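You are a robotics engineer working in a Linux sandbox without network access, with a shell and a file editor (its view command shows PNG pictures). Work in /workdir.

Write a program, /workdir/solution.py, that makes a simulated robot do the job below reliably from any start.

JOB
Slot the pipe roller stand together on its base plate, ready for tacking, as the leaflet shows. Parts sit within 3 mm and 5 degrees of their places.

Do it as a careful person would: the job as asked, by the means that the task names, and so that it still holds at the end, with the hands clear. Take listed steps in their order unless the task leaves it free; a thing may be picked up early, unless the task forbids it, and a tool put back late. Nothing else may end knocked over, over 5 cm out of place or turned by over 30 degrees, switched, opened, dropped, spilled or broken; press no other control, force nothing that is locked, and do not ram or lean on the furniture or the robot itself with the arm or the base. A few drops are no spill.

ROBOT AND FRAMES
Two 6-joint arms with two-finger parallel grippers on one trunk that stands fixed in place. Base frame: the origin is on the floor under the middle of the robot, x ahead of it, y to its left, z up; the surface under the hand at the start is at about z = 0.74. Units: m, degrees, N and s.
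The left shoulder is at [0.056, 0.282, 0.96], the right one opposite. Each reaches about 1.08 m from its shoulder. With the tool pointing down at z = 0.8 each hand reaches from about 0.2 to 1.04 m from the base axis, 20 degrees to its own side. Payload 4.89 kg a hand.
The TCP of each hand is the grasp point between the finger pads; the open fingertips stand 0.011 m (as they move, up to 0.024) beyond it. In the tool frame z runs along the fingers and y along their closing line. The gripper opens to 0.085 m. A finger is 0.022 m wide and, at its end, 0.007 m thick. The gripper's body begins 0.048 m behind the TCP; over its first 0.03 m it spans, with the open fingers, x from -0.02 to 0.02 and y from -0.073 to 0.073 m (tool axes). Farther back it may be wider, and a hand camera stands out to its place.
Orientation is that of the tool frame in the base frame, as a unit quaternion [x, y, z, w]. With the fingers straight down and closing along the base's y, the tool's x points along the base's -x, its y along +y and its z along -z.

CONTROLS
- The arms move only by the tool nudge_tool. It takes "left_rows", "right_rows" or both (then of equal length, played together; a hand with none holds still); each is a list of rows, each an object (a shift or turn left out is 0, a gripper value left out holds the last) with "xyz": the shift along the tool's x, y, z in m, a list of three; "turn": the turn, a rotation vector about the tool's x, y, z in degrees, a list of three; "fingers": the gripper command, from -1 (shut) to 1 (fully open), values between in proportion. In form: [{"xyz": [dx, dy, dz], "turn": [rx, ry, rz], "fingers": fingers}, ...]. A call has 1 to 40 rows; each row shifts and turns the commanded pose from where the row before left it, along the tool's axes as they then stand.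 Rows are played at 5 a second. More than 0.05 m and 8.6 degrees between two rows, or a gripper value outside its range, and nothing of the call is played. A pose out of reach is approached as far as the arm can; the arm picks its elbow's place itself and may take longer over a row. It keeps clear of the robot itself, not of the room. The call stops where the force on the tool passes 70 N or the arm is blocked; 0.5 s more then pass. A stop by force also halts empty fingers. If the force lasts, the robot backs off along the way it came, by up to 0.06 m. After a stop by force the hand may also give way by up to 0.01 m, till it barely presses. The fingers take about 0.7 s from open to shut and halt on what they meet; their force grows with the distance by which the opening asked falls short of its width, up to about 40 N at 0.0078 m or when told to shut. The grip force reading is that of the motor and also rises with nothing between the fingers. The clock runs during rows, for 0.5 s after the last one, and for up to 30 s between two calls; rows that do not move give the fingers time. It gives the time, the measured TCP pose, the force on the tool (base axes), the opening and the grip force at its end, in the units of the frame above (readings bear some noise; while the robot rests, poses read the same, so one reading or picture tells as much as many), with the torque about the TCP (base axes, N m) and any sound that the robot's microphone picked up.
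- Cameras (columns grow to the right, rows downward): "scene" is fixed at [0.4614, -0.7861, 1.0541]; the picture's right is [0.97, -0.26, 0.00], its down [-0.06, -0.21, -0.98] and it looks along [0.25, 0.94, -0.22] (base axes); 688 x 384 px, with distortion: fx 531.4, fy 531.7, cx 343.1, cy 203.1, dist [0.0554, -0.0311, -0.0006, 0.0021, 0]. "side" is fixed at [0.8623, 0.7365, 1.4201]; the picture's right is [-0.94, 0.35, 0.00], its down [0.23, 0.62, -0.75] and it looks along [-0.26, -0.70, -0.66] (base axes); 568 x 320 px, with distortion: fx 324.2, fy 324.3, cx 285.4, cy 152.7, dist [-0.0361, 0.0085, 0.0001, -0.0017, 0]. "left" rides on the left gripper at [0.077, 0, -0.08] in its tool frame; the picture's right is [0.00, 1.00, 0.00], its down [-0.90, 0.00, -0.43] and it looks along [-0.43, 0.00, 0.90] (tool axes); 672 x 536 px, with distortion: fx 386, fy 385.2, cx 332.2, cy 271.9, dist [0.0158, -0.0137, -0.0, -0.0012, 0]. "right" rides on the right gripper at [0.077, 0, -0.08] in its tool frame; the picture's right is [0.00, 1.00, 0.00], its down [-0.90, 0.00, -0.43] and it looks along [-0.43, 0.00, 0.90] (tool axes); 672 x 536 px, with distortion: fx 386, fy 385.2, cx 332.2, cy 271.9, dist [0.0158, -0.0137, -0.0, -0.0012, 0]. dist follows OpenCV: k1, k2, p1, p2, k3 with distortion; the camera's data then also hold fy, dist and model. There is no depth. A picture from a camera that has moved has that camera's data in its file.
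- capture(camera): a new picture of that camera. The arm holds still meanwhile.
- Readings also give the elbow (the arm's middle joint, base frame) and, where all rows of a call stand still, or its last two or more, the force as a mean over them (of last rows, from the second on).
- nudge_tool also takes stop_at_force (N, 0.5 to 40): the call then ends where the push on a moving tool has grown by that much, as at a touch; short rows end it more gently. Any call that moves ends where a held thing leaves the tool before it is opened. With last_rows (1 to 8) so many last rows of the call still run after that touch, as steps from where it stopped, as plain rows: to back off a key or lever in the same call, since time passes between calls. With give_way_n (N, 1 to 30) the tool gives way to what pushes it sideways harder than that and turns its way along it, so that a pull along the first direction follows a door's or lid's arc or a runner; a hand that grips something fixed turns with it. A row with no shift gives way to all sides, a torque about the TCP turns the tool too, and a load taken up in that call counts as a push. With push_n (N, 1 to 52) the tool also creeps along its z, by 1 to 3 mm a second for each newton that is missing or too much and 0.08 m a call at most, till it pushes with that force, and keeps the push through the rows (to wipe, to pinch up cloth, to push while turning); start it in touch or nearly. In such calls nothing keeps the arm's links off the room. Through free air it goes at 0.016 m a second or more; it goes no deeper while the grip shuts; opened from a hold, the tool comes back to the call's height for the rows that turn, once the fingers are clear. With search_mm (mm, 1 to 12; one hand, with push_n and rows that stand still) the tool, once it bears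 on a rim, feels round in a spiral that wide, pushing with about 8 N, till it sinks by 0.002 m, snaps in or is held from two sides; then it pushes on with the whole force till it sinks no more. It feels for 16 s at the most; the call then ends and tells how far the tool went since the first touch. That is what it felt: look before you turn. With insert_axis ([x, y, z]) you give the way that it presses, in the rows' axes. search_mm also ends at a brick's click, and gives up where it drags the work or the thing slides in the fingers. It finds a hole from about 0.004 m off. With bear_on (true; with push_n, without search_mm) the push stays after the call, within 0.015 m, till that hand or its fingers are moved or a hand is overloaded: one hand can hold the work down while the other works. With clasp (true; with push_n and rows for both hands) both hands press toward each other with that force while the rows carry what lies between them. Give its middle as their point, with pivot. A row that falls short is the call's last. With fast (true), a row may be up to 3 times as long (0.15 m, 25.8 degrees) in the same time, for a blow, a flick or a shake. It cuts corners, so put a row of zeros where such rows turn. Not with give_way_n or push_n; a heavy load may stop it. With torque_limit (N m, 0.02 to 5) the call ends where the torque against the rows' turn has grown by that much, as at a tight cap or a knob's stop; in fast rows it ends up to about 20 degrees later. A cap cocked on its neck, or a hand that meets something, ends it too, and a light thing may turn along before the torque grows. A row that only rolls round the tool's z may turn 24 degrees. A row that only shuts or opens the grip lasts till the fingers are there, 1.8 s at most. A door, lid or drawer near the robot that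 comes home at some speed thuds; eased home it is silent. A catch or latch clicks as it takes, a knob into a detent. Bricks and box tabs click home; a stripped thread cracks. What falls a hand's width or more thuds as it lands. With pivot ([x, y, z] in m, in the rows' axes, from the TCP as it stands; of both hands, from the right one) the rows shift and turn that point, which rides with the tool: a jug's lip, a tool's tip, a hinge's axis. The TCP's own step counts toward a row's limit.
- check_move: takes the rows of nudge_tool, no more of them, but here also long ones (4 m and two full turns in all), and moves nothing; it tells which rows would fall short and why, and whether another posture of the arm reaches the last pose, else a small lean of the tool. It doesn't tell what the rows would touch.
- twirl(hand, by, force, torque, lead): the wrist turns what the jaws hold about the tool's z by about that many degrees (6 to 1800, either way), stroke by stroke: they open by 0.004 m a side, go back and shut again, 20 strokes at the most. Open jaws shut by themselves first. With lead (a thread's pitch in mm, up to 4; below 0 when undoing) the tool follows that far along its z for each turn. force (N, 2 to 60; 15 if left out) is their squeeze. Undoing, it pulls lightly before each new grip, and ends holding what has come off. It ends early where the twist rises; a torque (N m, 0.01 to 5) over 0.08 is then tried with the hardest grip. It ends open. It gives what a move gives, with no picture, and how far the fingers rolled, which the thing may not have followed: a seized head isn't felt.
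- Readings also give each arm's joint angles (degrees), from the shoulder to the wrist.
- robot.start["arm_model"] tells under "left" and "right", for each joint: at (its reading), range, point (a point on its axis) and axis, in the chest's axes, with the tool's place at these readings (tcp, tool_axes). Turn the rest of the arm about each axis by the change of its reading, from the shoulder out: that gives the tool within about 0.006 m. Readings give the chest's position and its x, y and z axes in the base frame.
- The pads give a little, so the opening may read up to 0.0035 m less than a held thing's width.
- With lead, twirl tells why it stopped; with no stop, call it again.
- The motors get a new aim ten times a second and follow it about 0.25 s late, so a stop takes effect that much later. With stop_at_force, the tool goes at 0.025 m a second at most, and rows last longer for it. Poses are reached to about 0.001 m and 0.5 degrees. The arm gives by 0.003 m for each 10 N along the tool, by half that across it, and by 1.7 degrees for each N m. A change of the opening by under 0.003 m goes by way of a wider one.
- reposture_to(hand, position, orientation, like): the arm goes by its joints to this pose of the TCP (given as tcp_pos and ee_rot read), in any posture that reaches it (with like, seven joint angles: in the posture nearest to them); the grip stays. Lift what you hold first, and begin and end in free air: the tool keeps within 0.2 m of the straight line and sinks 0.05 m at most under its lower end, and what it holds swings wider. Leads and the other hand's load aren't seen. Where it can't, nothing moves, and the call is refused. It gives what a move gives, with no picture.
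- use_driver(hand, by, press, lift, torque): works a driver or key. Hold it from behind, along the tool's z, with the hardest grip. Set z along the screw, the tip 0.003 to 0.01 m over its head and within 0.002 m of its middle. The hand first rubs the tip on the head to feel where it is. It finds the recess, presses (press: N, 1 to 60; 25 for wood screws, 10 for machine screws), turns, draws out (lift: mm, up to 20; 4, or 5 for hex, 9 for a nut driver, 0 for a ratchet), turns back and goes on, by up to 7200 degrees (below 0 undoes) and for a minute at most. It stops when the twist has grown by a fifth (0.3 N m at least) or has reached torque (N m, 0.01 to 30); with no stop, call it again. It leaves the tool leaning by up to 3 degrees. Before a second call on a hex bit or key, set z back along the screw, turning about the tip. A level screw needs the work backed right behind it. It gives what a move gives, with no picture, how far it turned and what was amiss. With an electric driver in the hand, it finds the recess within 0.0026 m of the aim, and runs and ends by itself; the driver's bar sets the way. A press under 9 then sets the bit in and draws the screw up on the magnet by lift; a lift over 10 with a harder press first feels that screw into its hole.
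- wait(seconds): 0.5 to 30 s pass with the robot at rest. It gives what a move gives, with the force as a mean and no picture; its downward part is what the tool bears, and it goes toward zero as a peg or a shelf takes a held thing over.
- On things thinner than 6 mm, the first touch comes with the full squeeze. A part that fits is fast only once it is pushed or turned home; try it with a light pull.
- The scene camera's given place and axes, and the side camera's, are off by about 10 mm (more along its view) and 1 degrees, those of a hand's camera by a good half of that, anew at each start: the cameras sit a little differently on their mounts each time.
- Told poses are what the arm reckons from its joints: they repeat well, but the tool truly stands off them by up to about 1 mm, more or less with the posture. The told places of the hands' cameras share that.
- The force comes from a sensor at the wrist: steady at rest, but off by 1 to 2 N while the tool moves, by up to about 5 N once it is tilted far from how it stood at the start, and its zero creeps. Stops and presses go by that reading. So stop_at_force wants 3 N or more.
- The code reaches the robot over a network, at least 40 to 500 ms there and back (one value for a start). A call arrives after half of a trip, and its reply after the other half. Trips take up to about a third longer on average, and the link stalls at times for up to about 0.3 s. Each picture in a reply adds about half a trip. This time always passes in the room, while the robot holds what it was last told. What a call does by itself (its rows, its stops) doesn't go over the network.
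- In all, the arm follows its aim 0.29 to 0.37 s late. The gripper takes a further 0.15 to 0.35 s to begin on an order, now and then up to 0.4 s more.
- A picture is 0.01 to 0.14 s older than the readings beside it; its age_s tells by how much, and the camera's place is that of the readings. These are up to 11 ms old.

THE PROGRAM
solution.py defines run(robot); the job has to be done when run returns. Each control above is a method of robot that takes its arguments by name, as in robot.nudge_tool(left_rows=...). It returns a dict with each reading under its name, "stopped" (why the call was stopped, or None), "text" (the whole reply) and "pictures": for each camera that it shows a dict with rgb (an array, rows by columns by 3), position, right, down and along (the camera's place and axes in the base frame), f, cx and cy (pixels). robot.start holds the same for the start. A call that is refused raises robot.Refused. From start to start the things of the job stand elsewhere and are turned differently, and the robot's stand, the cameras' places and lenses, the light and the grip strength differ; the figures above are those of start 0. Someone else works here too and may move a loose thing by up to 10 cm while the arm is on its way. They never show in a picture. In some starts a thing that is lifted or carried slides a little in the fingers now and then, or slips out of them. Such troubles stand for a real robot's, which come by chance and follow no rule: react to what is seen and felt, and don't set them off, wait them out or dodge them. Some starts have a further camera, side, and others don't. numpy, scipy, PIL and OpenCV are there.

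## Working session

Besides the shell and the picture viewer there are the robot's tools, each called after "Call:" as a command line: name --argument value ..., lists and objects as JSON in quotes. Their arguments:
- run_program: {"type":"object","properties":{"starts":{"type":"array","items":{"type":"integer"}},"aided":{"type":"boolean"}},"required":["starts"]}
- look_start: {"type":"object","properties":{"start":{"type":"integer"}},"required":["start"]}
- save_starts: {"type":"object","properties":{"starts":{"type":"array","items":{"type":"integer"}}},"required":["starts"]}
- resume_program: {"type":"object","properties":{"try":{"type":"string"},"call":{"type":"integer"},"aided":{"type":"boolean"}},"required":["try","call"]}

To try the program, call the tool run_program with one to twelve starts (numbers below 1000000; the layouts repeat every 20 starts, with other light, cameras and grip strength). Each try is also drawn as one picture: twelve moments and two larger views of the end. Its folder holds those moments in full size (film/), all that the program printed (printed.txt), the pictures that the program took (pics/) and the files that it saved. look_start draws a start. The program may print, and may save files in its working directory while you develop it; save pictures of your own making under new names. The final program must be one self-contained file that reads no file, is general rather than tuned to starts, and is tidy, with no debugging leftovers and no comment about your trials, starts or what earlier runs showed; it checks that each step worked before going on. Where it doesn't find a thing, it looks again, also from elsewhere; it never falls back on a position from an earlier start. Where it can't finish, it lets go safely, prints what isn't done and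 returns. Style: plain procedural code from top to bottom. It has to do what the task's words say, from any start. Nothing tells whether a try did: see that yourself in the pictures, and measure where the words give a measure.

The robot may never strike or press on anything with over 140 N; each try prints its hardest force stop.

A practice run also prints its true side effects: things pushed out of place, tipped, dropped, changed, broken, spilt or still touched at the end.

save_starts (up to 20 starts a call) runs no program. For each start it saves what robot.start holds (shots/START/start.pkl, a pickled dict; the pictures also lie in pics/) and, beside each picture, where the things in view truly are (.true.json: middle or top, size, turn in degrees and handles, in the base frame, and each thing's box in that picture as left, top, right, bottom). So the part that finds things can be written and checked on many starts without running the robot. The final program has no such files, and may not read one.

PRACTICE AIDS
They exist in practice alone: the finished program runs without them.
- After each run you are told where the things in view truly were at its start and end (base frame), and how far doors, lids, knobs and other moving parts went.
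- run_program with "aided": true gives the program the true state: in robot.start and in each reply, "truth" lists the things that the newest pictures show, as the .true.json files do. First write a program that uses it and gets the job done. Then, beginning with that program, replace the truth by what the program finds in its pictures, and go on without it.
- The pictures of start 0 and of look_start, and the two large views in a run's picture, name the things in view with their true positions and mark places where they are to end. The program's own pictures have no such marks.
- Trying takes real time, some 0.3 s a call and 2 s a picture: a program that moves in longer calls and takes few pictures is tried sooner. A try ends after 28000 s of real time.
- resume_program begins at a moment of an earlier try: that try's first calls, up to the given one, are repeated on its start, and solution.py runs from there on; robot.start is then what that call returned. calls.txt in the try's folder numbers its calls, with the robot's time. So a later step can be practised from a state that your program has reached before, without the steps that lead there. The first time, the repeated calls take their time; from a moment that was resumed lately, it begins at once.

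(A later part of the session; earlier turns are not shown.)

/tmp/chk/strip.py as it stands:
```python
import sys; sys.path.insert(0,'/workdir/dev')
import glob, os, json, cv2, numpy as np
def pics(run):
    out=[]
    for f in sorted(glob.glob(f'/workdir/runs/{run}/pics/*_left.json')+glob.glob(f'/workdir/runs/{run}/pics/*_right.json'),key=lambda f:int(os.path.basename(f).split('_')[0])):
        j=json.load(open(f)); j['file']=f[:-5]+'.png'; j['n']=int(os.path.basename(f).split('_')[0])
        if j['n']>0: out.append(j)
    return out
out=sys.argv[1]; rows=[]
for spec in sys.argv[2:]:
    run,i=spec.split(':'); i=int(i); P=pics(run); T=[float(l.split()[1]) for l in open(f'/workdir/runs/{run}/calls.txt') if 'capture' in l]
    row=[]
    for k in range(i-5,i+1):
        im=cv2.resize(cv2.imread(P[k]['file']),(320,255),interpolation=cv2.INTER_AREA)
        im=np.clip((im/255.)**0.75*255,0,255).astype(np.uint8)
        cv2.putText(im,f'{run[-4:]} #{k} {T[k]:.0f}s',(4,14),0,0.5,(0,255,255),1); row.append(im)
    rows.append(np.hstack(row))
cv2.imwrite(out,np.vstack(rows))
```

View /tmp/chk/a.png

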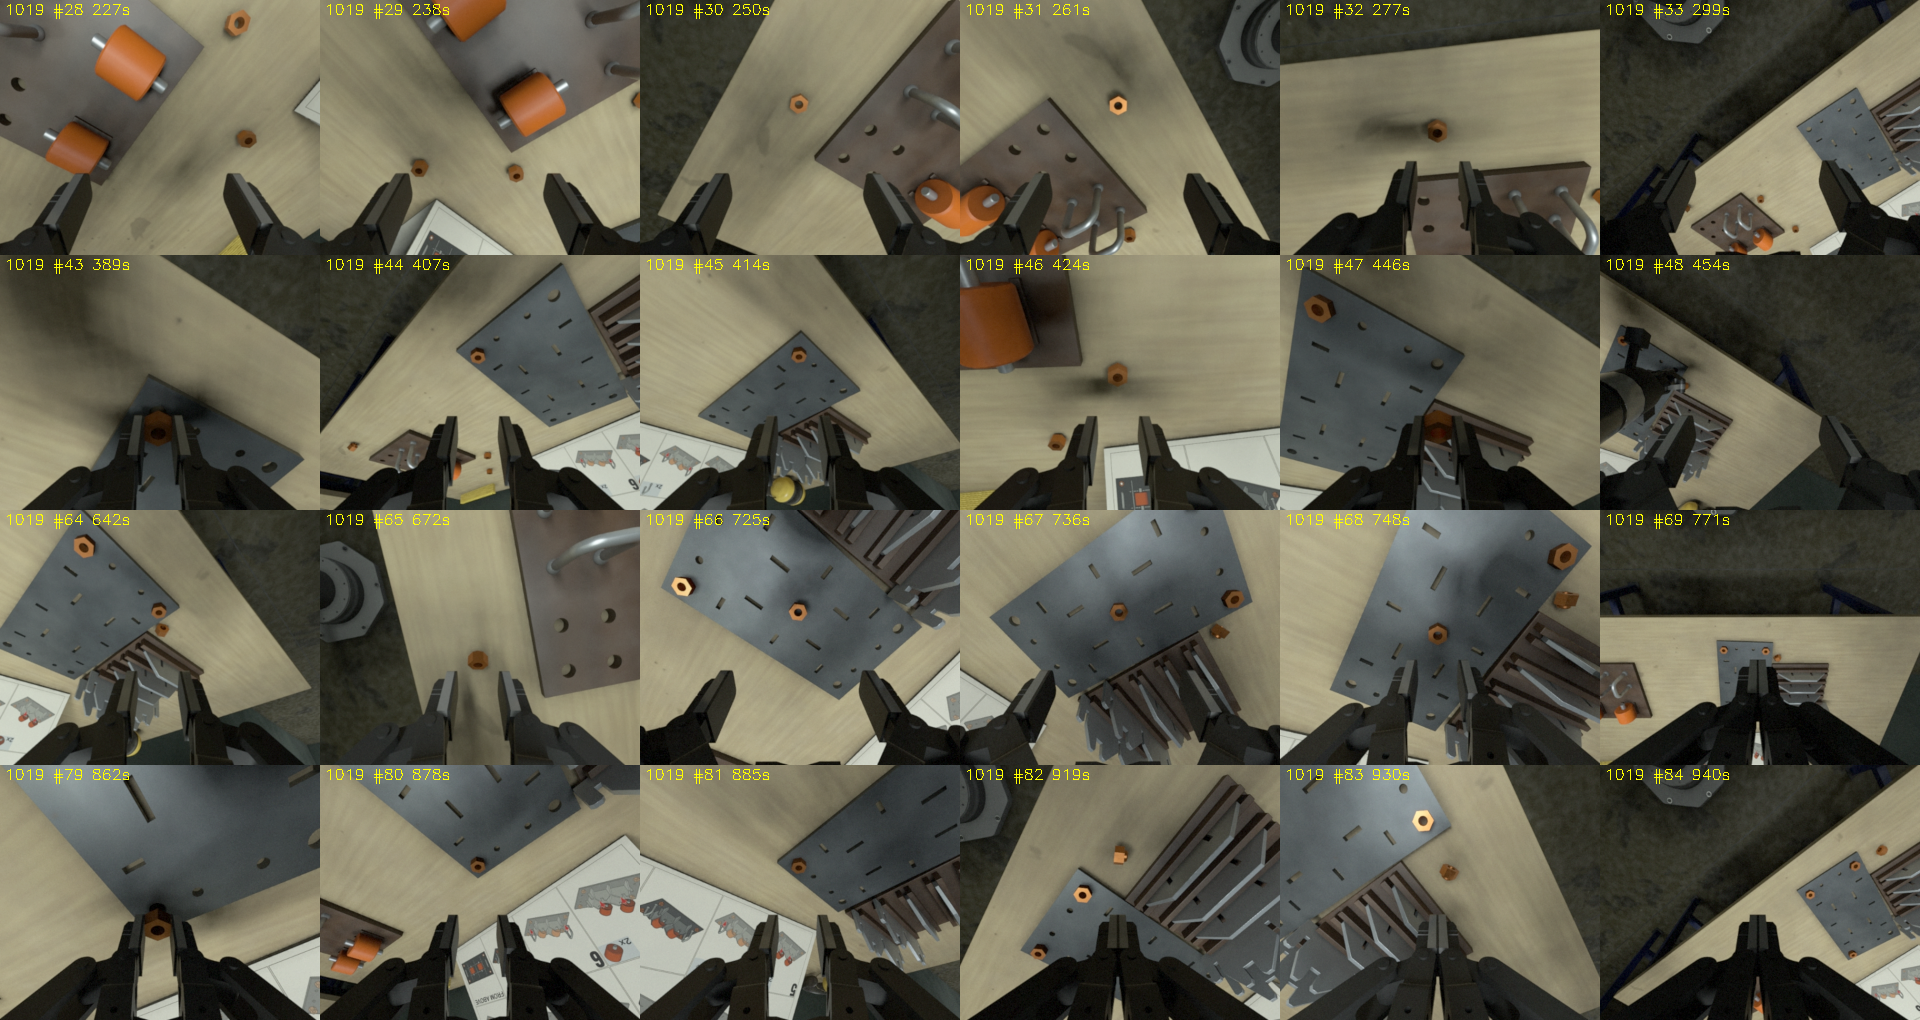

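View /tmp/chk/b.png

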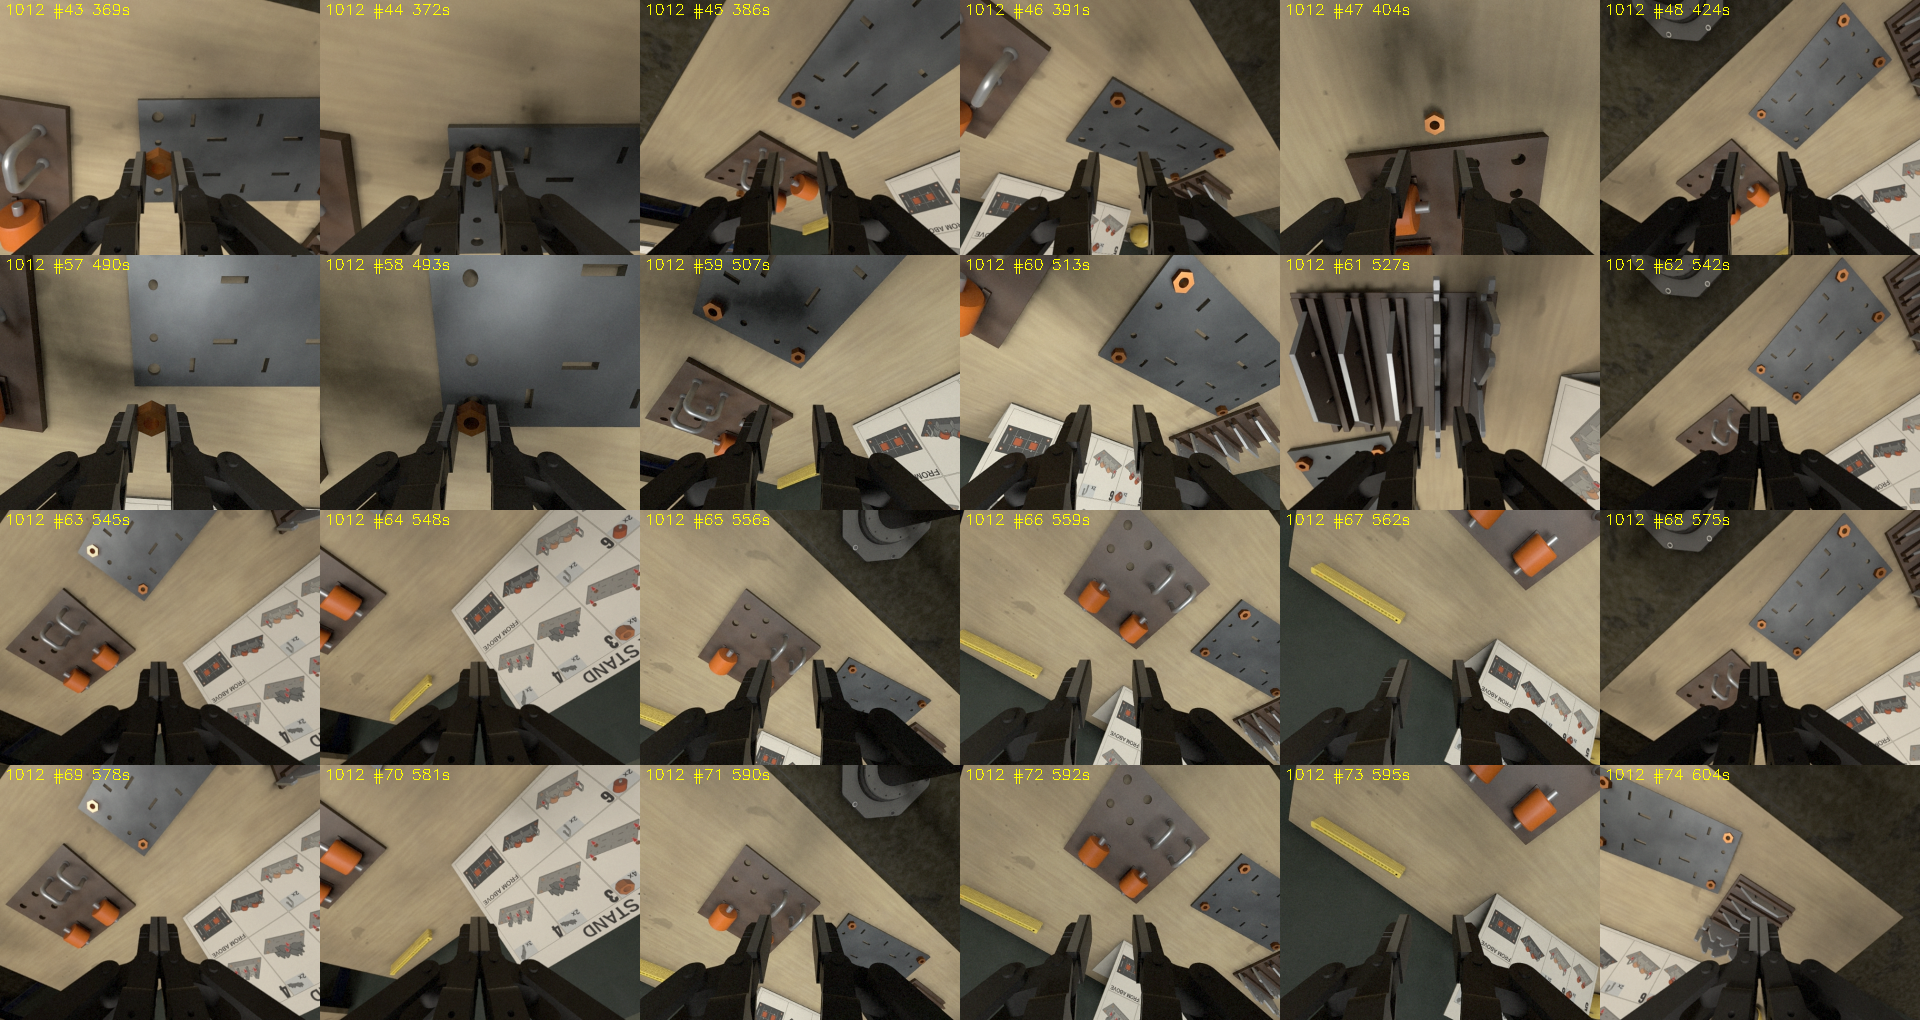

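View /tmp/chk/c.png

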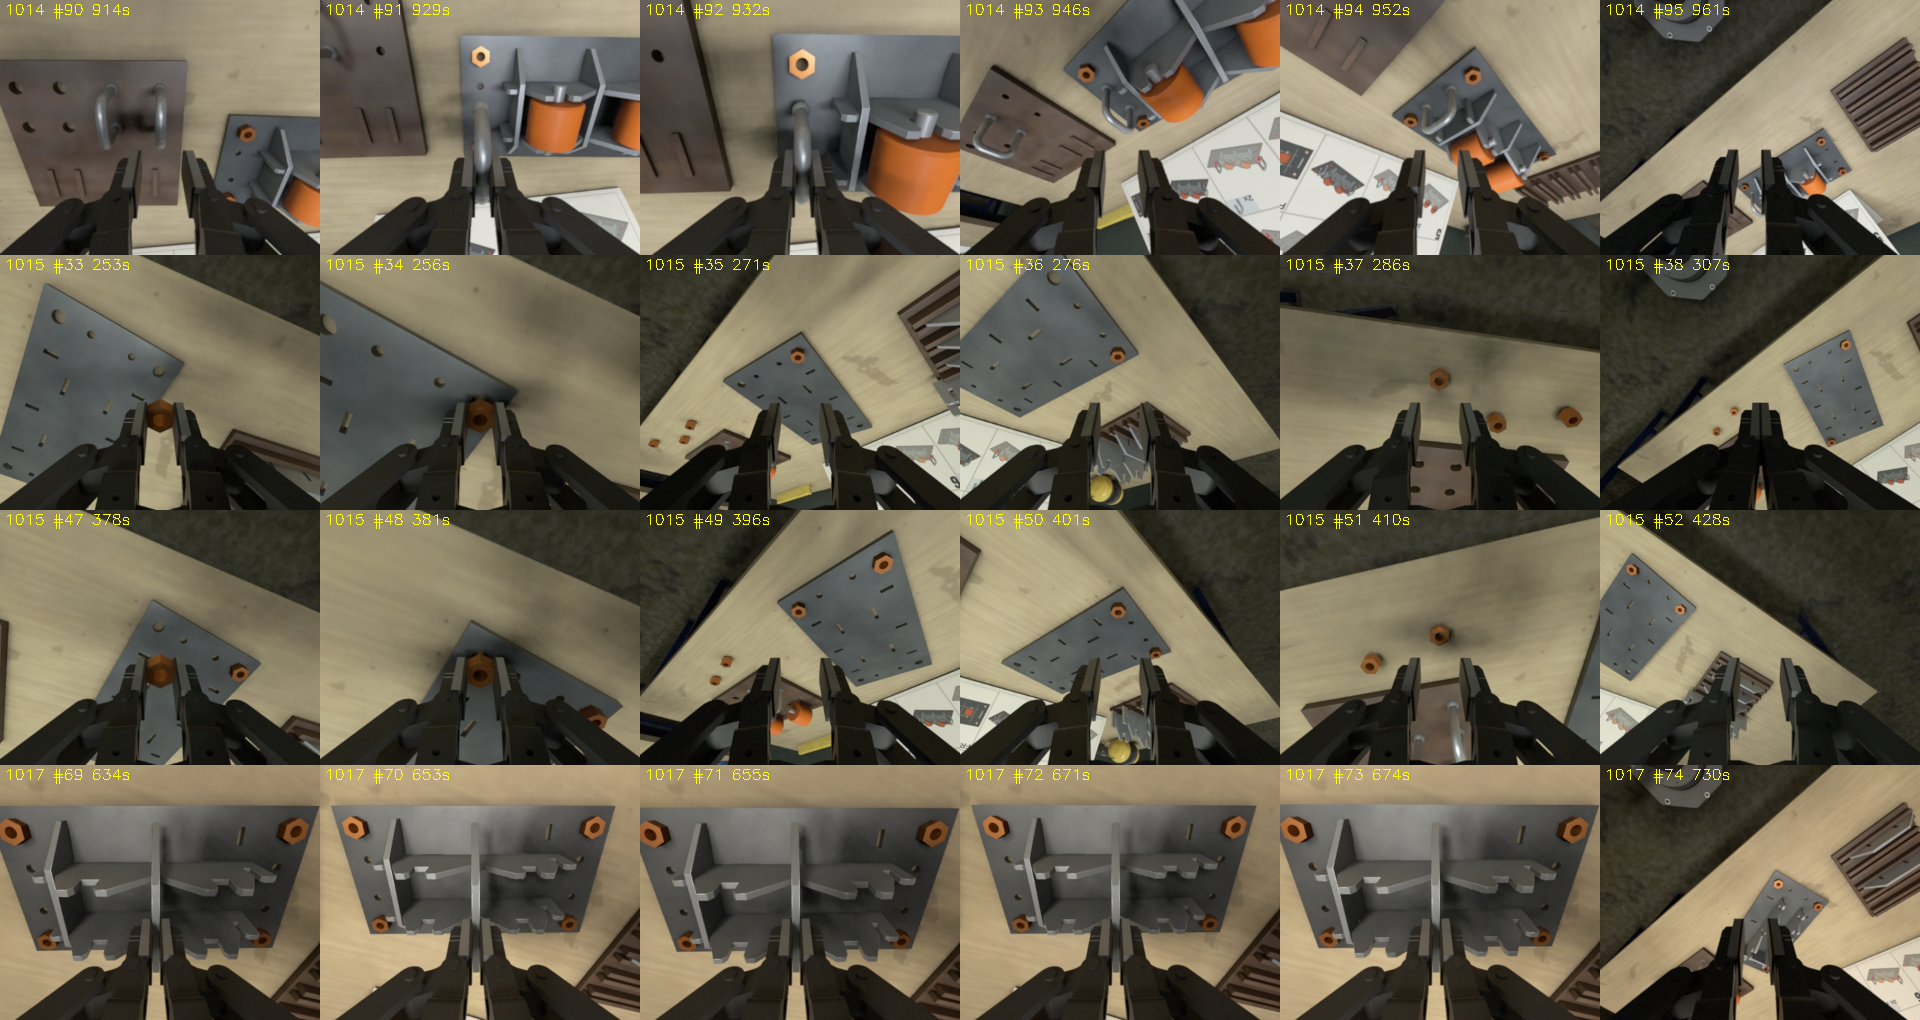

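View /tmp/chk/d.png

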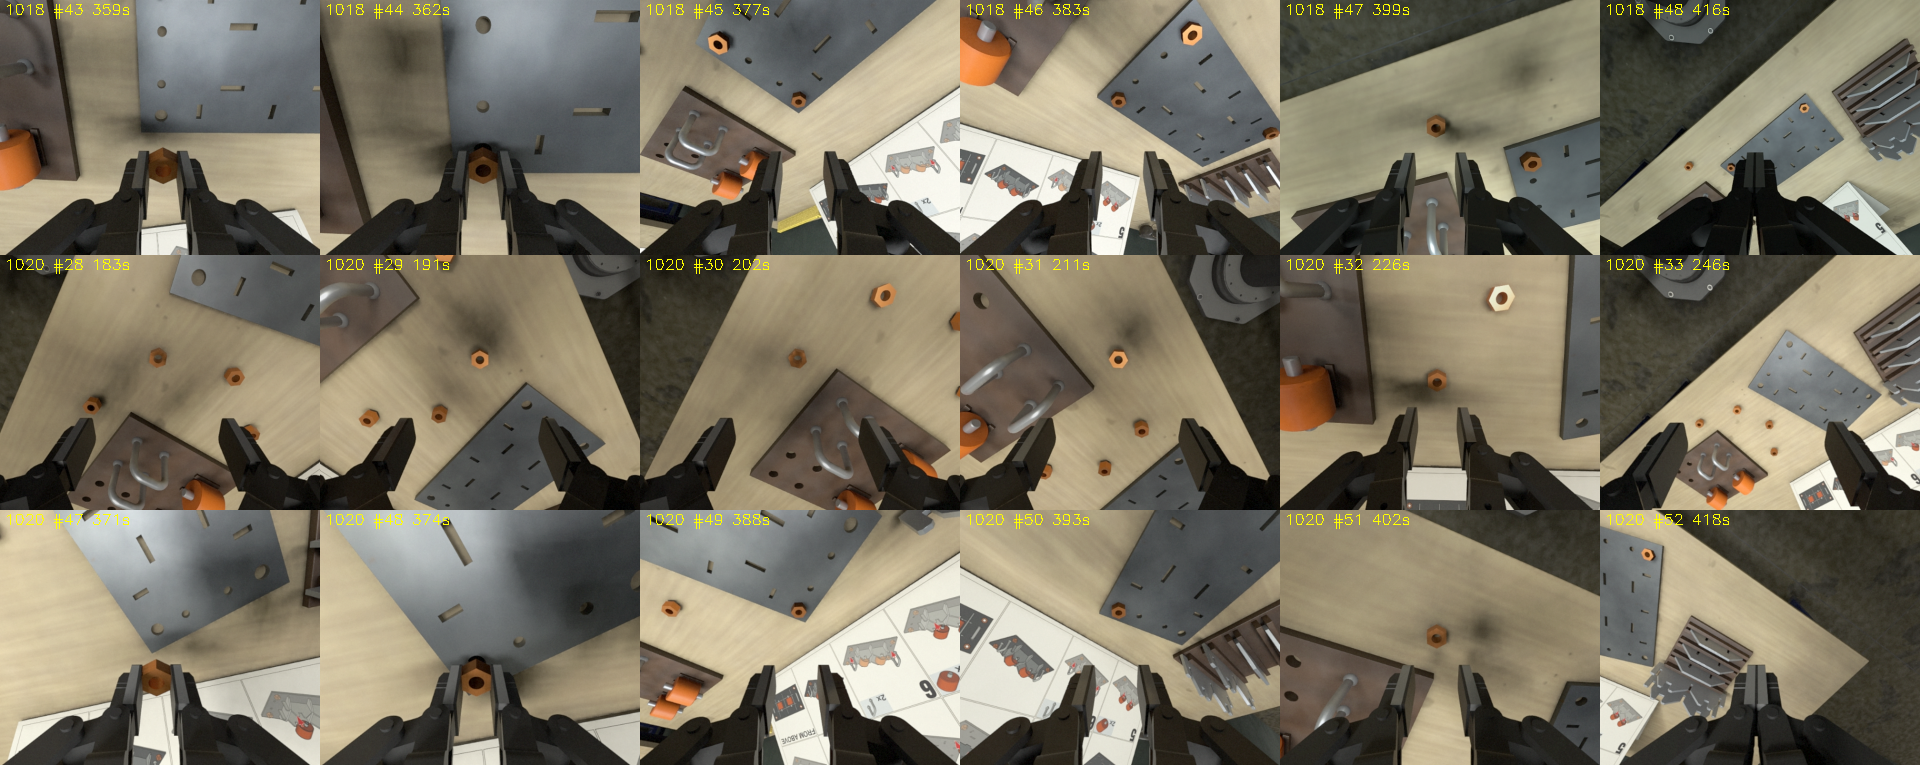

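```bash
cd /workdir; cat dev/p4_find.py
```

```text
# ---------------------------------------------------------------- finding things

GRID = np.array([2.5, 2.5, 4]) * MM
MAP_X, MAP_Y = 0.22 + GRID[0] * np.arange(384), -0.72 + GRID[1] * np.arange(576)

# How far a thing may lie from where it is expected: standing as it should, or lying anyhow.
STANDING = {"plate": spread(6, 6, 0.7, 0.15, 0.15, 3), "nut": spread(6, 6, 0.7, 1, 1, 30),
            "cheek": spread(6, 6, 0.2, 1, 0.2, 3), "web": spread(6, 6, 0.2, 1, 0.2, 3),
            "roller": spread(6, 6, 0.4, 0, 0.5, 3), "handle": spread(6, 6, 0.4, 1.5, 0.5, 3)}
ANYHOW = spread(2, 2, 2, 8, 8, 8)
# How a nut can rest: in a hole, upright, tipped, on its side, upside down. Its lean, and its hexagon's middle (mm).
NUT_RESTS = ((0, 5.5), (0, 9.5), (46, 10.6), (90, 9.5), (180, 5.5))
NUT_MIDDLE = pose(z=5.5 * MM)
HOLDERS = {"cheek": "rack", "web": "rack", "roller": "board", "handle": "board"}


def viewpoint(hand, point, distance, yaw=0, pitch=0, roll=0):
    """The tool pose from which the hand's camera has a point in the part of its picture that the fingers leave free."""
    turn = pose(yaw=yaw, pitch=pitch, roll=roll) @ DOWN
    aimed = apply(turn @ cell["mount"][hand], np.array([0, -0.15, 1]) * distance)
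    return within_reach(hand, pose(*(point - aimed)) @ turn)


def look_over_table(variant):
    """Pictures of the whole table from high above; each variant takes them from other places."""
    views = []
    for hand, side in zip(HANDS, (1, -1)):
        y, yaw, height = ((0.22, 0, 0.38), (0.1, -40, 0.33), (0.36, 35, 0.33))[variant % 3]
        for x, pitch in ((0.48, 0), (0.64, -8), (0.78, -20)):
            T = pose(x, side * (y + 0.04) - 0.04, cell["table"] + height, pitch=pitch) @ pose(yaw=side * yaw) @ DOWN
            travel(hand, within_reach(hand, T))
            views.append(look(hand))
    return views


def edge_map(views, xs, ys, zs):
    """The edges that the views show on the levels of a grid, as a spectrum, and the grid's corner."""
    fields = [cv2.GaussianBlur(view["field"] * view["free"][..., None], (0, 0), 1.8) for view in views]
    levels = []
    for z in zs:
        ground = np.stack(np.broadcast_arrays(xs[:, None], ys, z), -1)
        total, seen = 0, 0
        for view, field in zip(views, fields):
            pixels = project(view, ground)
            ahead = unit(np.gradient(pixels, axis=0)) @ [1, -1j]
            total, seen = total - lookup(field, pixels) @ [1, 1j] * ahead ** 2, seen + lookup(view["free"], pixels)
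        levels.append(total / np.maximum(seen, 1))
    return fftn(np.dstack(levels).astype(np.complex64)), np.array([xs[0], ys[0], zs[0]])


def scan(edges, kind, rest, turns, count):
    """Shifts and turns a thing, from the pose it rests in, all over an edge map. Returns its likeliest poses."""
    spectrum, corner = edges
    points, tangents = edges_from([0, 0, 20], kind, rest)
    best, which = -1, 0
    for turn in turns:
        T = pose(yaw=turn) @ rest
        cells = -np.round(apply(T, points) / GRID).astype(int) % spectrum.shape
        kernel = np.zeros(spectrum.shape, np.complex64)
        kernel[tuple(cells.T)] = (tangents @ T[:2, :3].T @ [1, 1j]) ** 2
        scores = ifftn(spectrum * fftn(kernel)).real / np.abs(kernel).sum()
        best, which = np.maximum(scores, best), np.where(scores > best, turn, which)
    poses = []
    for _ in range(count):
        i, j, k = np.unravel_index(best.argmax(), best.shape)
        poses.append(pose(*(corner + GRID * [i, j, k]), which[i, j, k]) @ rest)
        best[max(i - 6, 0):i + 7, max(j - 6, 0):j + 7] = -1
    return poses


def best_view(views, kind, T):
    """The view that shows most of a thing."""
    return max(views, key=lambda view: len(visible_edges(view, kind, T)[0])
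               / np.linalg.norm(view["camera"][:3, 3] - T[:3, 3]) ** 0.5)


def find_flat(views, kind, top):
    """Finds the plate, the rack or the board by its outline. Returns the pose and the share of its edges found."""
    span, fits = np.arange(-16, 16.1, 2), []
    for T in scan(edge_map(views, MAP_X, MAP_Y, [cell["table"] + top]), kind, np.eye(4), range(-90, 90, 2), 6):
        if all(gap(T, U)[0] > 0.1 for other, U in scenery() if other in ("plate", "rack", "board") and other != kind):
            fits.append(locate(best_view(views, kind, T), kind, T, shifts(x=span, y=span, rz=(-2, -1, 0, 1, 2)),
                               spread(10, 10, 4, 0.7, 0.7, 3), scenery(*of_kind(kind)), 2))
    return best_of(fits)


def note(kind, T):
    cell["things"].append({"kind": kind, "pose": T})


def forget(things):
    cell["things"] = [thing for thing in cell["things"] if not any(thing is other for other in things)]


def unknown(kind):
    """How many parts of a kind are yet to be found."""
    return len(PARTS[kind]["seats"]) - len(of_kind(kind))


def plate_pose():
    return of_kind("plate")[0]["pose"]


def outline_of(part):
    return apply(part["pose"], np.vstack([edges_from([0, 0, z], part["kind"], part["pose"])[0] for z in (-20, 20)]))


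def on_plate(part):
    """Whether some of a part lies well over the plate."""
    outline = apply(inv(plate_pose()), outline_of(part))
    return (np.abs(outline[:, :2]) < SHAPES["plate"][0]["high"][:2] - 0.01).all(1).any()


def set_pose(thing, T):
    """Notes where a thing is; the parts that sit on the plate go with it."""
    thing["pose"] = T
    for part in cell["things"]:
        if "seat" in part:
            part["pose"] = plate_pose() @ part["seat"]


def find_base(kind, views):
    """Finds the plate, the rack or the board, from elsewhere if these views don't show it."""
    top = {"plate": 8, "rack": 10, "board": 12}[kind] * MM
    for variant in range(1, 5):
        T, share = find_flat(views, kind, top)
        if share > (0.6 if kind == "plate" else 0.45):
            break
        views = look_over_table(variant)
    else:
        return False
    T = pose(*T[:2, 3], cell["table"] + top, yaw_of(T))
    if of_kind(kind):
        before = of_kind(kind)[0]
        set_pose(before, min((T, T @ pose(yaw=180)), key=lambda U: gap(U, before["pose"])[1]))
    else:
        note(kind, T)
    return True


def find_leaflet(views):
    """Finds the leaflet, which the hands have to keep clear of."""
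    places = pose(z=cell["table"]) @ shifts(x=np.arange(650, 1200, 7), y=np.arange(-400, 500, 14),
                                            rz=np.arange(-116, -63, 2))
    points, tangents = edges_from([0, -0.3, 0.5], "leaflet", np.eye(4))
    scores = sum(match(view, points[::7], tangents[::7], places, 3) for view in views)
    T, share, _ = refine(views, "leaflet", places[scores.argmax()], spread(15, 15, 0.3, 0.1, 0.1, 3), (),
                         (8, 6, 4, 3, 2, 2))
    forget(of_kind("leaflet"))
    note("leaflet", T)
    return share


def calibrate(hand):
    """Finds how the camera truly sits on the hand, from several views of the plate."""
    plate, told, sightings = of_kind("plate")[0], cell["mount"][hand], []
    span, loose = np.arange(-16, 16.1, 2), spread(10, 10, 10, 2, 2, 3)
    for angles in ((0, 0, 0), (0, 20, 0), (-60, 0, 15), (-120, 0, 0), (0, -15, 0), (60, 0, -15), (120, 0, 0)):
        travel(hand, viewpoint(hand, plate_pose()[:3, 3], 0.26, *angles))
        view = look(hand)
        steps = shifts(x=span, y=span, z=(-8, -4, 0, 4, 8), rz=(-2, -1, 0, 1, 2))
        T = locate(view, "plate", plate_pose(), steps, loose, scenery(plate))[0]
        T, share, _ = refine([view], "plate", T, loose, scenery(plate), (3, 2, 1.5, 1, 1, 1))
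        if share < 0.6:
            continue
        sightings.append((view["tool"], inv(view["camera"]) @ T))
        level = pose(*T[:2, 3], cell["table"] + 8 * MM, yaw_of(T))

        def misfit(v):
            mount, place = told @ from_vector(v[:6]), level @ from_vector(v[6:])
            errors = [to_vector(inv(at) @ place @ inv(seen) @ inv(mount)) / spread(0.3, 0.3, 0.3, 0.1, 0.1, 0.1)
                      for at, seen in sightings]
            return np.r_[np.ravel(errors), v / np.r_[spread(6, 6, 6, 0.7, 0.7, 0.7), spread(50, 50, 1, 0.1, 0.1, 20)]]

        v = least_squares(misfit, np.zeros(12), x_scale=MM).x
        cell["mount"][hand] = told @ from_vector(v[:6])
        set_pose(plate, level @ from_vector(v[6:]))
    cell["calibrated"][hand] = len(sightings) >= 5 and np.abs(misfit(v)).max() < 6
    if not cell["calibrated"][hand]:
        cell["mount"][hand] = told
    return cell["calibrated"][hand]


def nearer_hand(point):
    return HANDS[bool(point[1] < 0)]


def unexplained(view):
    """The view without the edges of the known things in its edge field."""
    known = np.zeros_like(view["field"])
    for thing in cell["things"]:
        points, tangents = visible_edges(view, thing["kind"], thing["pose"], scenery(thing))
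        if len(points):
            T, half = thing["pose"], (3 if thing["kind"] not in PARTS else 1) * MM * tangents
            for a, b in zip(project(view, apply(T, points - half)), project(view, apply(T, points + half))):
                dx, dy = unit(b - a).tolist()
                cv2.line(known, a.round().astype(int), b.round().astype(int), (dy * dy - dx * dx, -2 * dx * dy), 5)
    return dict(view, field=view["field"] * ((unit(view["field"]) * known).sum(2, keepdims=True) < 0.6))


def novelty(views, kind, T):
    """How much of a part's outline the edge fields show, if it lies at T. What other things would hide counts less."""
    found, count = 0, 0
    for view in views:
        points, tangents = visible_edges(view, kind, T, scenery())
        found += len(points) * match(view, points, tangents, T[None])[0] if len(points) else 0
        count += (len(points) + len(edges_from(view["camera"][:3, 3], kind, T)[0]) / 2) / 1.5
    return found / count


def find_in_holder(kind, variant):
    """Finds the parts of a kind that stand in the rack or on the board."""
    name = HOLDERS[kind]
    holder = of_kind(name)[0]
    hand = nearer_hand(holder["pose"][:3, 3])
    yaw, pitch = ((0, -18), (35, -12), (-35, -5))[variant % 3]
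    travel(hand, viewpoint(hand, holder["pose"][:3, 3] + [0, 0, 0.02], 0.29, yaw, pitch))
    view = look(hand)
    span = np.arange(-16, 16.1, 2)
    T, share = locate(view, name, holder["pose"], shifts(x=span, y=span, rz=(-2, -1, 0, 1, 2)),
                      spread(8, 8, 0.1, 0.05, 0.05, 3), scenery(holder))
    if share > 0.4:
        holder["pose"] = T
    span = np.arange(-100, 100.1, 1.5)
    if name == "rack":
        layouts = [shifts(x=np.arange(-18, 18.1, 1.5), y=span, z=[6.5], rz=(-1, 0, 1))]
    else:
        layouts = [shifts(x=span, y=span, z=[25 if kind == "roller" else 0], rz=[turn]) for turn in (0, 90)]
    poses, scores = holder["pose"] @ np.vstack(layouts), []
    for layout in layouts:
        middle = holder["pose"] @ pose(z=layout[0, 2, 3], yaw=yaw_of(layout[0]))
        points, tangents = edges_from(view["camera"][:3, 3], kind, middle, [(name, holder["pose"])])
        sparse = slice(None, None, len(points) // 120 + 1)
        scores.append(match(view, points[sparse], tangents[sparse], holder["pose"] @ layout, 1.2))
    scores, span = np.concatenate(scores), np.arange(-2, 2.1, 1)
    for _ in range(8):
        for other, U in scenery():
            if other in PARTS and other != "nut":
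                scores[np.linalg.norm(poses[:, :2, 3] - U[:2, 3], axis=1) < 0.027] = -1
        if not unknown(kind):
            break
        best = poses[scores.argmax()]
        T, share = locate(view, kind, best, shifts(x=span, y=span, rz=span), STANDING[kind], scenery(), 1)
        scores[np.linalg.norm(poses[:, :2, 3] - best[:2, 3], axis=1) < 0.008] = -1
        if share > (0.68 if name == "rack" else 0.55) and novelty([unexplained(view)], kind, T) > 0.2:
            note(kind, T)


def ground_under(points):
    """The height of whatever a small thing would stand on at a point, or at each of a stack."""
    tops = [T[2, 3] * (np.abs(apply(inv(T), points)[..., :2]) < SHAPES[kind][0]["high"][:2]).all(-1)
            for kind, T in scenery() if kind in ("plate", "rack", "board")]
    return np.maximum(np.max(tops, axis=0), cell["table"])


def point_under(view, pixel, z):
    """The point at a height that a pixel shows."""
    fx, fy, cx, cy = view["lens"][:4]
    ray = cv2.undistortPoints(np.float32([[pixel]]), np.array([[fx, 0, cx], [0, fy, cy], [0, 0, 1]]),
                              np.array(view["lens"][4:], float))[0, 0]
    eye, ray = view["camera"][:3, 3], view["camera"][:3, :3] @ np.r_[ray, 1]
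    return eye + ray * (z - eye[2]) / min(ray[2], -0.05)


def red_spots(view, kind):
    """The middles of the spots in a view that have the size and colour of a nut or a roller and are no known thing."""
    image, free, eye = view["image"], view["free"] > 0, view["camera"][:3, 3]
    grey, redness = image.mean(2), np.log((image[..., 0] + 8) / (image[..., 1] + 8))
    table = free & (view["level"] > np.median(view["level"][free]))
    redness -= np.median(redness[table])
    glint = grey > np.maximum(1.35 * cv2.medianBlur(grey.astype(np.uint8), 41), np.median(grey[table]))
    size, masks = 55 * MM, [redness > 0.5]
    if kind == "nut":
        size, masks = 22 * MM, [redness > 0.2, redness > 0.32, redness > 0.45, glint | (redness > 0.2)]
    spots = []
    for mask in masks:
        mask = cv2.morphologyEx((mask & free).astype(np.uint8), cv2.MORPH_OPEN, np.ones((2, 2)))
        for left, top, width, height, area in cv2.connectedComponentsWithStats(mask)[2][1:]:
            pixel = left + width / 2 - 1, top + height / 2 - 1
            spot = point_under(view, pixel, cell["table"] + 0.37 * size)
            spot = point_under(view, pixel, ground_under(spot) + 0.37 * size)
            scale = (spot - eye) @ view["camera"][:3, 2] / view["lens"][0] / size
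            if (area * scale ** 2 > (0.145 if kind == "nut" else 0.3) and 0.55 < max(width, height) * scale < 1.9
                    and MAP_X[0] < spot[0] < MAP_X[-1] and MAP_Y[0] < spot[1] < MAP_Y[-1]
                    and not hidden(eye, spot[None], scenery())[0]
                    and all(np.linalg.norm(spot - other) > 0.006 for other in spots)):
                spots.append(spot)
    return spots


def fit_nut(views, spot):
    """Fits a nut that lies about here, in whichever way. Returns its pose and the share of edges found."""
    grounds = {ground_under(T[:3, 3] + spot) for T in shifts(x=(-9, 0, 9), y=(-9, 0, 9))}
    at_hole = np.linalg.norm(apply(inv(plate_pose()), spot)[:2] / MM - NUT_HOLES, axis=1).min() < 10
    span, guesses = np.arange(-7.5, 7.6, 1.5), []
    for ground in (pose(*spot[:2], z) for z in grounds):
        steps = ground @ shifts(x=span, y=span, rz=(-7, 0, 7))
        for lean, height in NUT_RESTS[0 if at_hole else 1:]:
            for yaw in range(0, 360 if lean % 180 else 60, 20):
                rest, scores = pose(z=height * MM, yaw=yaw, roll=lean) @ inv(NUT_MIDDLE), np.zeros(len(steps))
                for view in views:
                    points, tangents = visible_edges(view, "nut", ground @ rest, scenery())
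                    if len(points) > 40:
                        scores += match(view, points[::2], tangents[::2], steps @ rest, 1.2)
                guesses.append((scores.max(), steps[scores.argmax()] @ rest))
    guesses.sort(key=lambda guess: -guess[0])
    fits = []
    for _, guess in guesses[:10]:
        T, share, _ = refine(views, "nut", guess, ANYHOW, scenery(), (2.5, 2, 1.5, 1, 1, 1))
        level, spigot = min(product(grounds, (0, 4 * MM)), key=lambda rest: abs(sum(rest) - T[2, 3]))
        if lean_of(T) < 8 and abs(level + spigot - T[2, 3]) < 2 * MM:
            T, share = pose(*T[:2, 3], level + spigot, yaw_of(T)), share if spigot or at_hole else 0
        fits.append((T, share))
    return best_of(fits)


def look_around(spot, distance, yaws):
    """Close pictures of a spot from several sides."""
    hand, views = nearer_hand(spot), []
    for yaw in yaws:
        travel(hand, viewpoint(hand, spot, distance, yaw))
        views.append(look(hand))
    return views


def is_new(kind, T):
    return all(gap(T, other["pose"])[0] > 0.012 for other in of_kind(kind))


def inspect_nut(spot):
    """Looks closely at what may be a nut. Notes it, and tells so, if both its shape and its colour agree."""
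    views = look_around(spot, 0.22, (-55, 55))
    T, share = fit_nut(views, spot)
    middle = (T @ NUT_MIDDLE)[:2, 3]
    coppery = sum(any(np.linalg.norm(red[:2] - middle) < 5 * MM for red in red_spots(view, "nut")) for view in views)
    found = share + 0.1 * coppery > 0.78 and is_new("nut", T)
    if found:
        note("nut", T)
    return found


def find_nuts(views):
    """Inspects the spots in these views that look most like nuts, until all nuts are known."""
    fits, span = [], np.arange(-4.5, 4.6, 1.5)
    for view in views:
        for spot in red_spots(view, "nut"):
            T = pose(*spot[:2], ground_under(spot) + 4 * MM)
            fits.append(locate(view, "nut", T, shifts(x=span, y=span, rz=np.arange(-24, 31, 6)),
                               STANDING["nut"], scenery(), 2))
    done = [nut["pose"] for nut in of_kind("nut")]
    for T, share in sorted(fits, key=lambda fit: -fit[1]):
        if share > 0.4 and unknown("nut") and all(gap(T, U)[0] > 0.016 for U in done):
            inspect_nut(T[:3, 3])
            done.append(T)


def sunk(kind, T):
    """How far a part at T reaches into the ground under it."""
    points = apply(T, edges_from([0, 0, -20], kind, T)[0])
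    return np.max(ground_under(points) - points[:, 2])


def rests_of(kind):
    """The ways a fallen part can lie, from flat to steep, each with its lowest point at height 0."""
    angles = [(pitch, roll) for pitch in range(-33, 34, 11) for roll in range(0, 136, 15)
              if roll == 0 or kind != "roller"]
    angles.sort(key=lambda angle: abs(angle[0]) + min(abs(angle[1] - 90), angle[1] + 20) / 2)
    rests = [pose(pitch=pitch, roll=roll) for pitch, roll in angles]
    return [raised(T, sunk(kind, T) - cell["table"]) for T in rests]


def fit_fallen(views, kind, T, grounded=False):
    """Fits a part that lies about as at T, or on the ground under that. Returns its pose and a score."""
    upward = np.abs(T[2, :3])
    doubt = spread(*(5 - 4.6 * upward), *(1.2 + 7 * upward)) if grounded else spread(5, 5, 5, 8, 8, 8)
    doubt[3] *= kind != "roller"
    T, share, _ = refine(views, kind, raised(T, grounded * sunk(kind, T)), doubt, scenery(), (5, 4, 3, 2, 1.5, 1, 1))
    T = raised(T, max(sunk(kind, T) - MM, 0))
    possible = is_new(kind, T) and not behind_leaflet(T[:3, 3])
    return T, possible * (0.7 * novelty(views, kind, T) + 0.3 * share + 0.03 * grounded)


def fit_standing(views, kind):
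    """Fits a part that has landed on its feet near where it was lost, turned much as it was then."""
    T, fine = pose(*cell["lost"][:2, 3], cell["table"] + 7 * MM, yaw_of(cell["lost"])), (-2, 0, 2)
    eyes = [view["camera"][:3, 3] for view in views]
    edges, face_on = [edges_from(eye, kind, T) for eye in eyes], np.abs(unit(apply(inv(T), eyes))[:, 1])

    def rate(poses, weights, blur):
        return sum(weight * match(view, points[::len(points) // 60 + 1], tangents[::len(points) // 60 + 1], poses, blur)
                   for view, (points, tangents), weight in zip(views, edges, weights))

    poses = T @ shifts(x=range(-60, 61, 4), y=range(-48, 49, 3), z=range(0, 25, 4), ry=range(-12, 13, 6),
                       rz=range(-8, 9, 4))
    poses = poses[np.argsort(-rate(poses, face_on ** 2, 2.5))[:400]]
    poses = (poses[:, None] @ shifts(x=fine, y=(-1, 0, 1), z=fine, ry=fine, rz=(-1.3, 0, 1.3))).reshape(-1, 4, 4)
    scores, fits = rate(poses, face_on + 0.2, 0.8), []
    for _ in range(8):
        best = poses[scores.argmax()]
        fits.append(fit_fallen(views, kind, best))
        scores[np.linalg.norm(poses[:, :3, 3] - best[:3, 3], axis=1) < 5 * MM] = -1
    return best_of(fits)


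def inspect_fallen(kind, spot):
    """Looks closely for a part that lies about here, in whichever way. Notes it, and tells so, if it is there."""
    views = [unexplained(view) for view in look_around(np.r_[spot, cell["table"] + 0.02], 0.29, (-100, 0, 100))]
    span, fits = np.arange(-48, 48), []
    edges = edge_map(views, spot[0] + GRID[0] * span, spot[1] + GRID[1] * span, cell["table"] + GRID[2] * np.r_[-2:22])
    for rest in rests_of(kind):
        fits += [fit_fallen(views, kind, T, grounded)
                 for T in scan(edges, kind, rest, range(0, 360, 5), 3) for grounded in (False, True)]
        fits = [best_of(fits), fit_fallen(views, kind, best_of(fits)[0])]
        if best_of(fits)[1] > 0.56:
            break
    if best_of(fits)[1] <= 0.56 and kind != "roller" and np.linalg.norm(spot - cell["lost"][:2, 3]) < 0.06:
        fits.append(fit_standing(views, kind))
    T, score = best_of(fits)
    if score > 0.48:
        note(kind, T)
    return score > 0.48


def find_fallen(kind, views):
    """Looks for a part where these views show something like it, and where a part was last lost."""
    if kind == "roller":
        places = [(pose(*spot), 1) for view in views for spot in red_spots(view, kind)]
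    else:
        views = [unexplained(view) for view in views]
        edges = edge_map(views, MAP_X, MAP_Y, cell["table"] + GRID[2] * np.r_[-2:8])
        places = [fit_fallen(views, kind, T, True)
                  for rest in (rests_of(kind)[0], np.eye(4)) for T in scan(edges, kind, rest, range(0, 360, 5), 10)]
    done = []
    for T, _ in sorted(places + [(cell["lost"], 0.4)], key=lambda place: -place[1]):
        spot = (T @ pose(z=0.02))[:2, 3]
        if len(done) < 3 and all(np.linalg.norm(spot - other) > 0.06 for other in done):
            if inspect_fallen(kind, spot):
                return
            done.append(spot)


def survey():
    """Finds the plate, the leaflet and the holders, sets up both hand cameras and finds the parts."""
    views = look_over_table(0)
    if not find_base("plate", views):
        return False
    find_leaflet(views)
    for hand in HANDS:
        if not (calibrate(hand) or find_base("plate", look_over_table(1)) and calibrate(hand)):
            return False
    for view in views:
        place_camera(view)
    find_leaflet(views)
    if not (find_base("board", views) and find_base("rack", views)):
        return False
    for kind in HOLDERS:
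        find_in_holder(kind, 0)
    find_nuts(views)
    cell["lost"] = cell["home"] = of_kind("rack")[0]["pose"]
    return True
```

```bash
cd /workdir; python /tmp/chk/strip.py /tmp/chk/e.png 022_start1001:50 022_start1002:48 022_start1002:113 022_start1006:33 022_start1006:52 022_start1006:67
python /tmp/chk/strip.py /tmp/chk/f.png 022_start1008:44 022_start1008:55 022_start1008:64 022_start1008:82 022_start1011:96 022_start1011:109 022_start1011:133
cmp solution.py runs/023_start1023/solution.py && cmp solution.py runs/022_start1000/solution.py && echo "same file in both batches"; grep -n "open(\|pickle\|truth\|imwrite\|print(" solution.py; grep -n "Refused" solution.py
```

```text
same file in both batches
1658:            print(f"Not done: {missing(kind)} of the {kind}s not seated")
477:        except cell["robot"].Refused as refusal:
```

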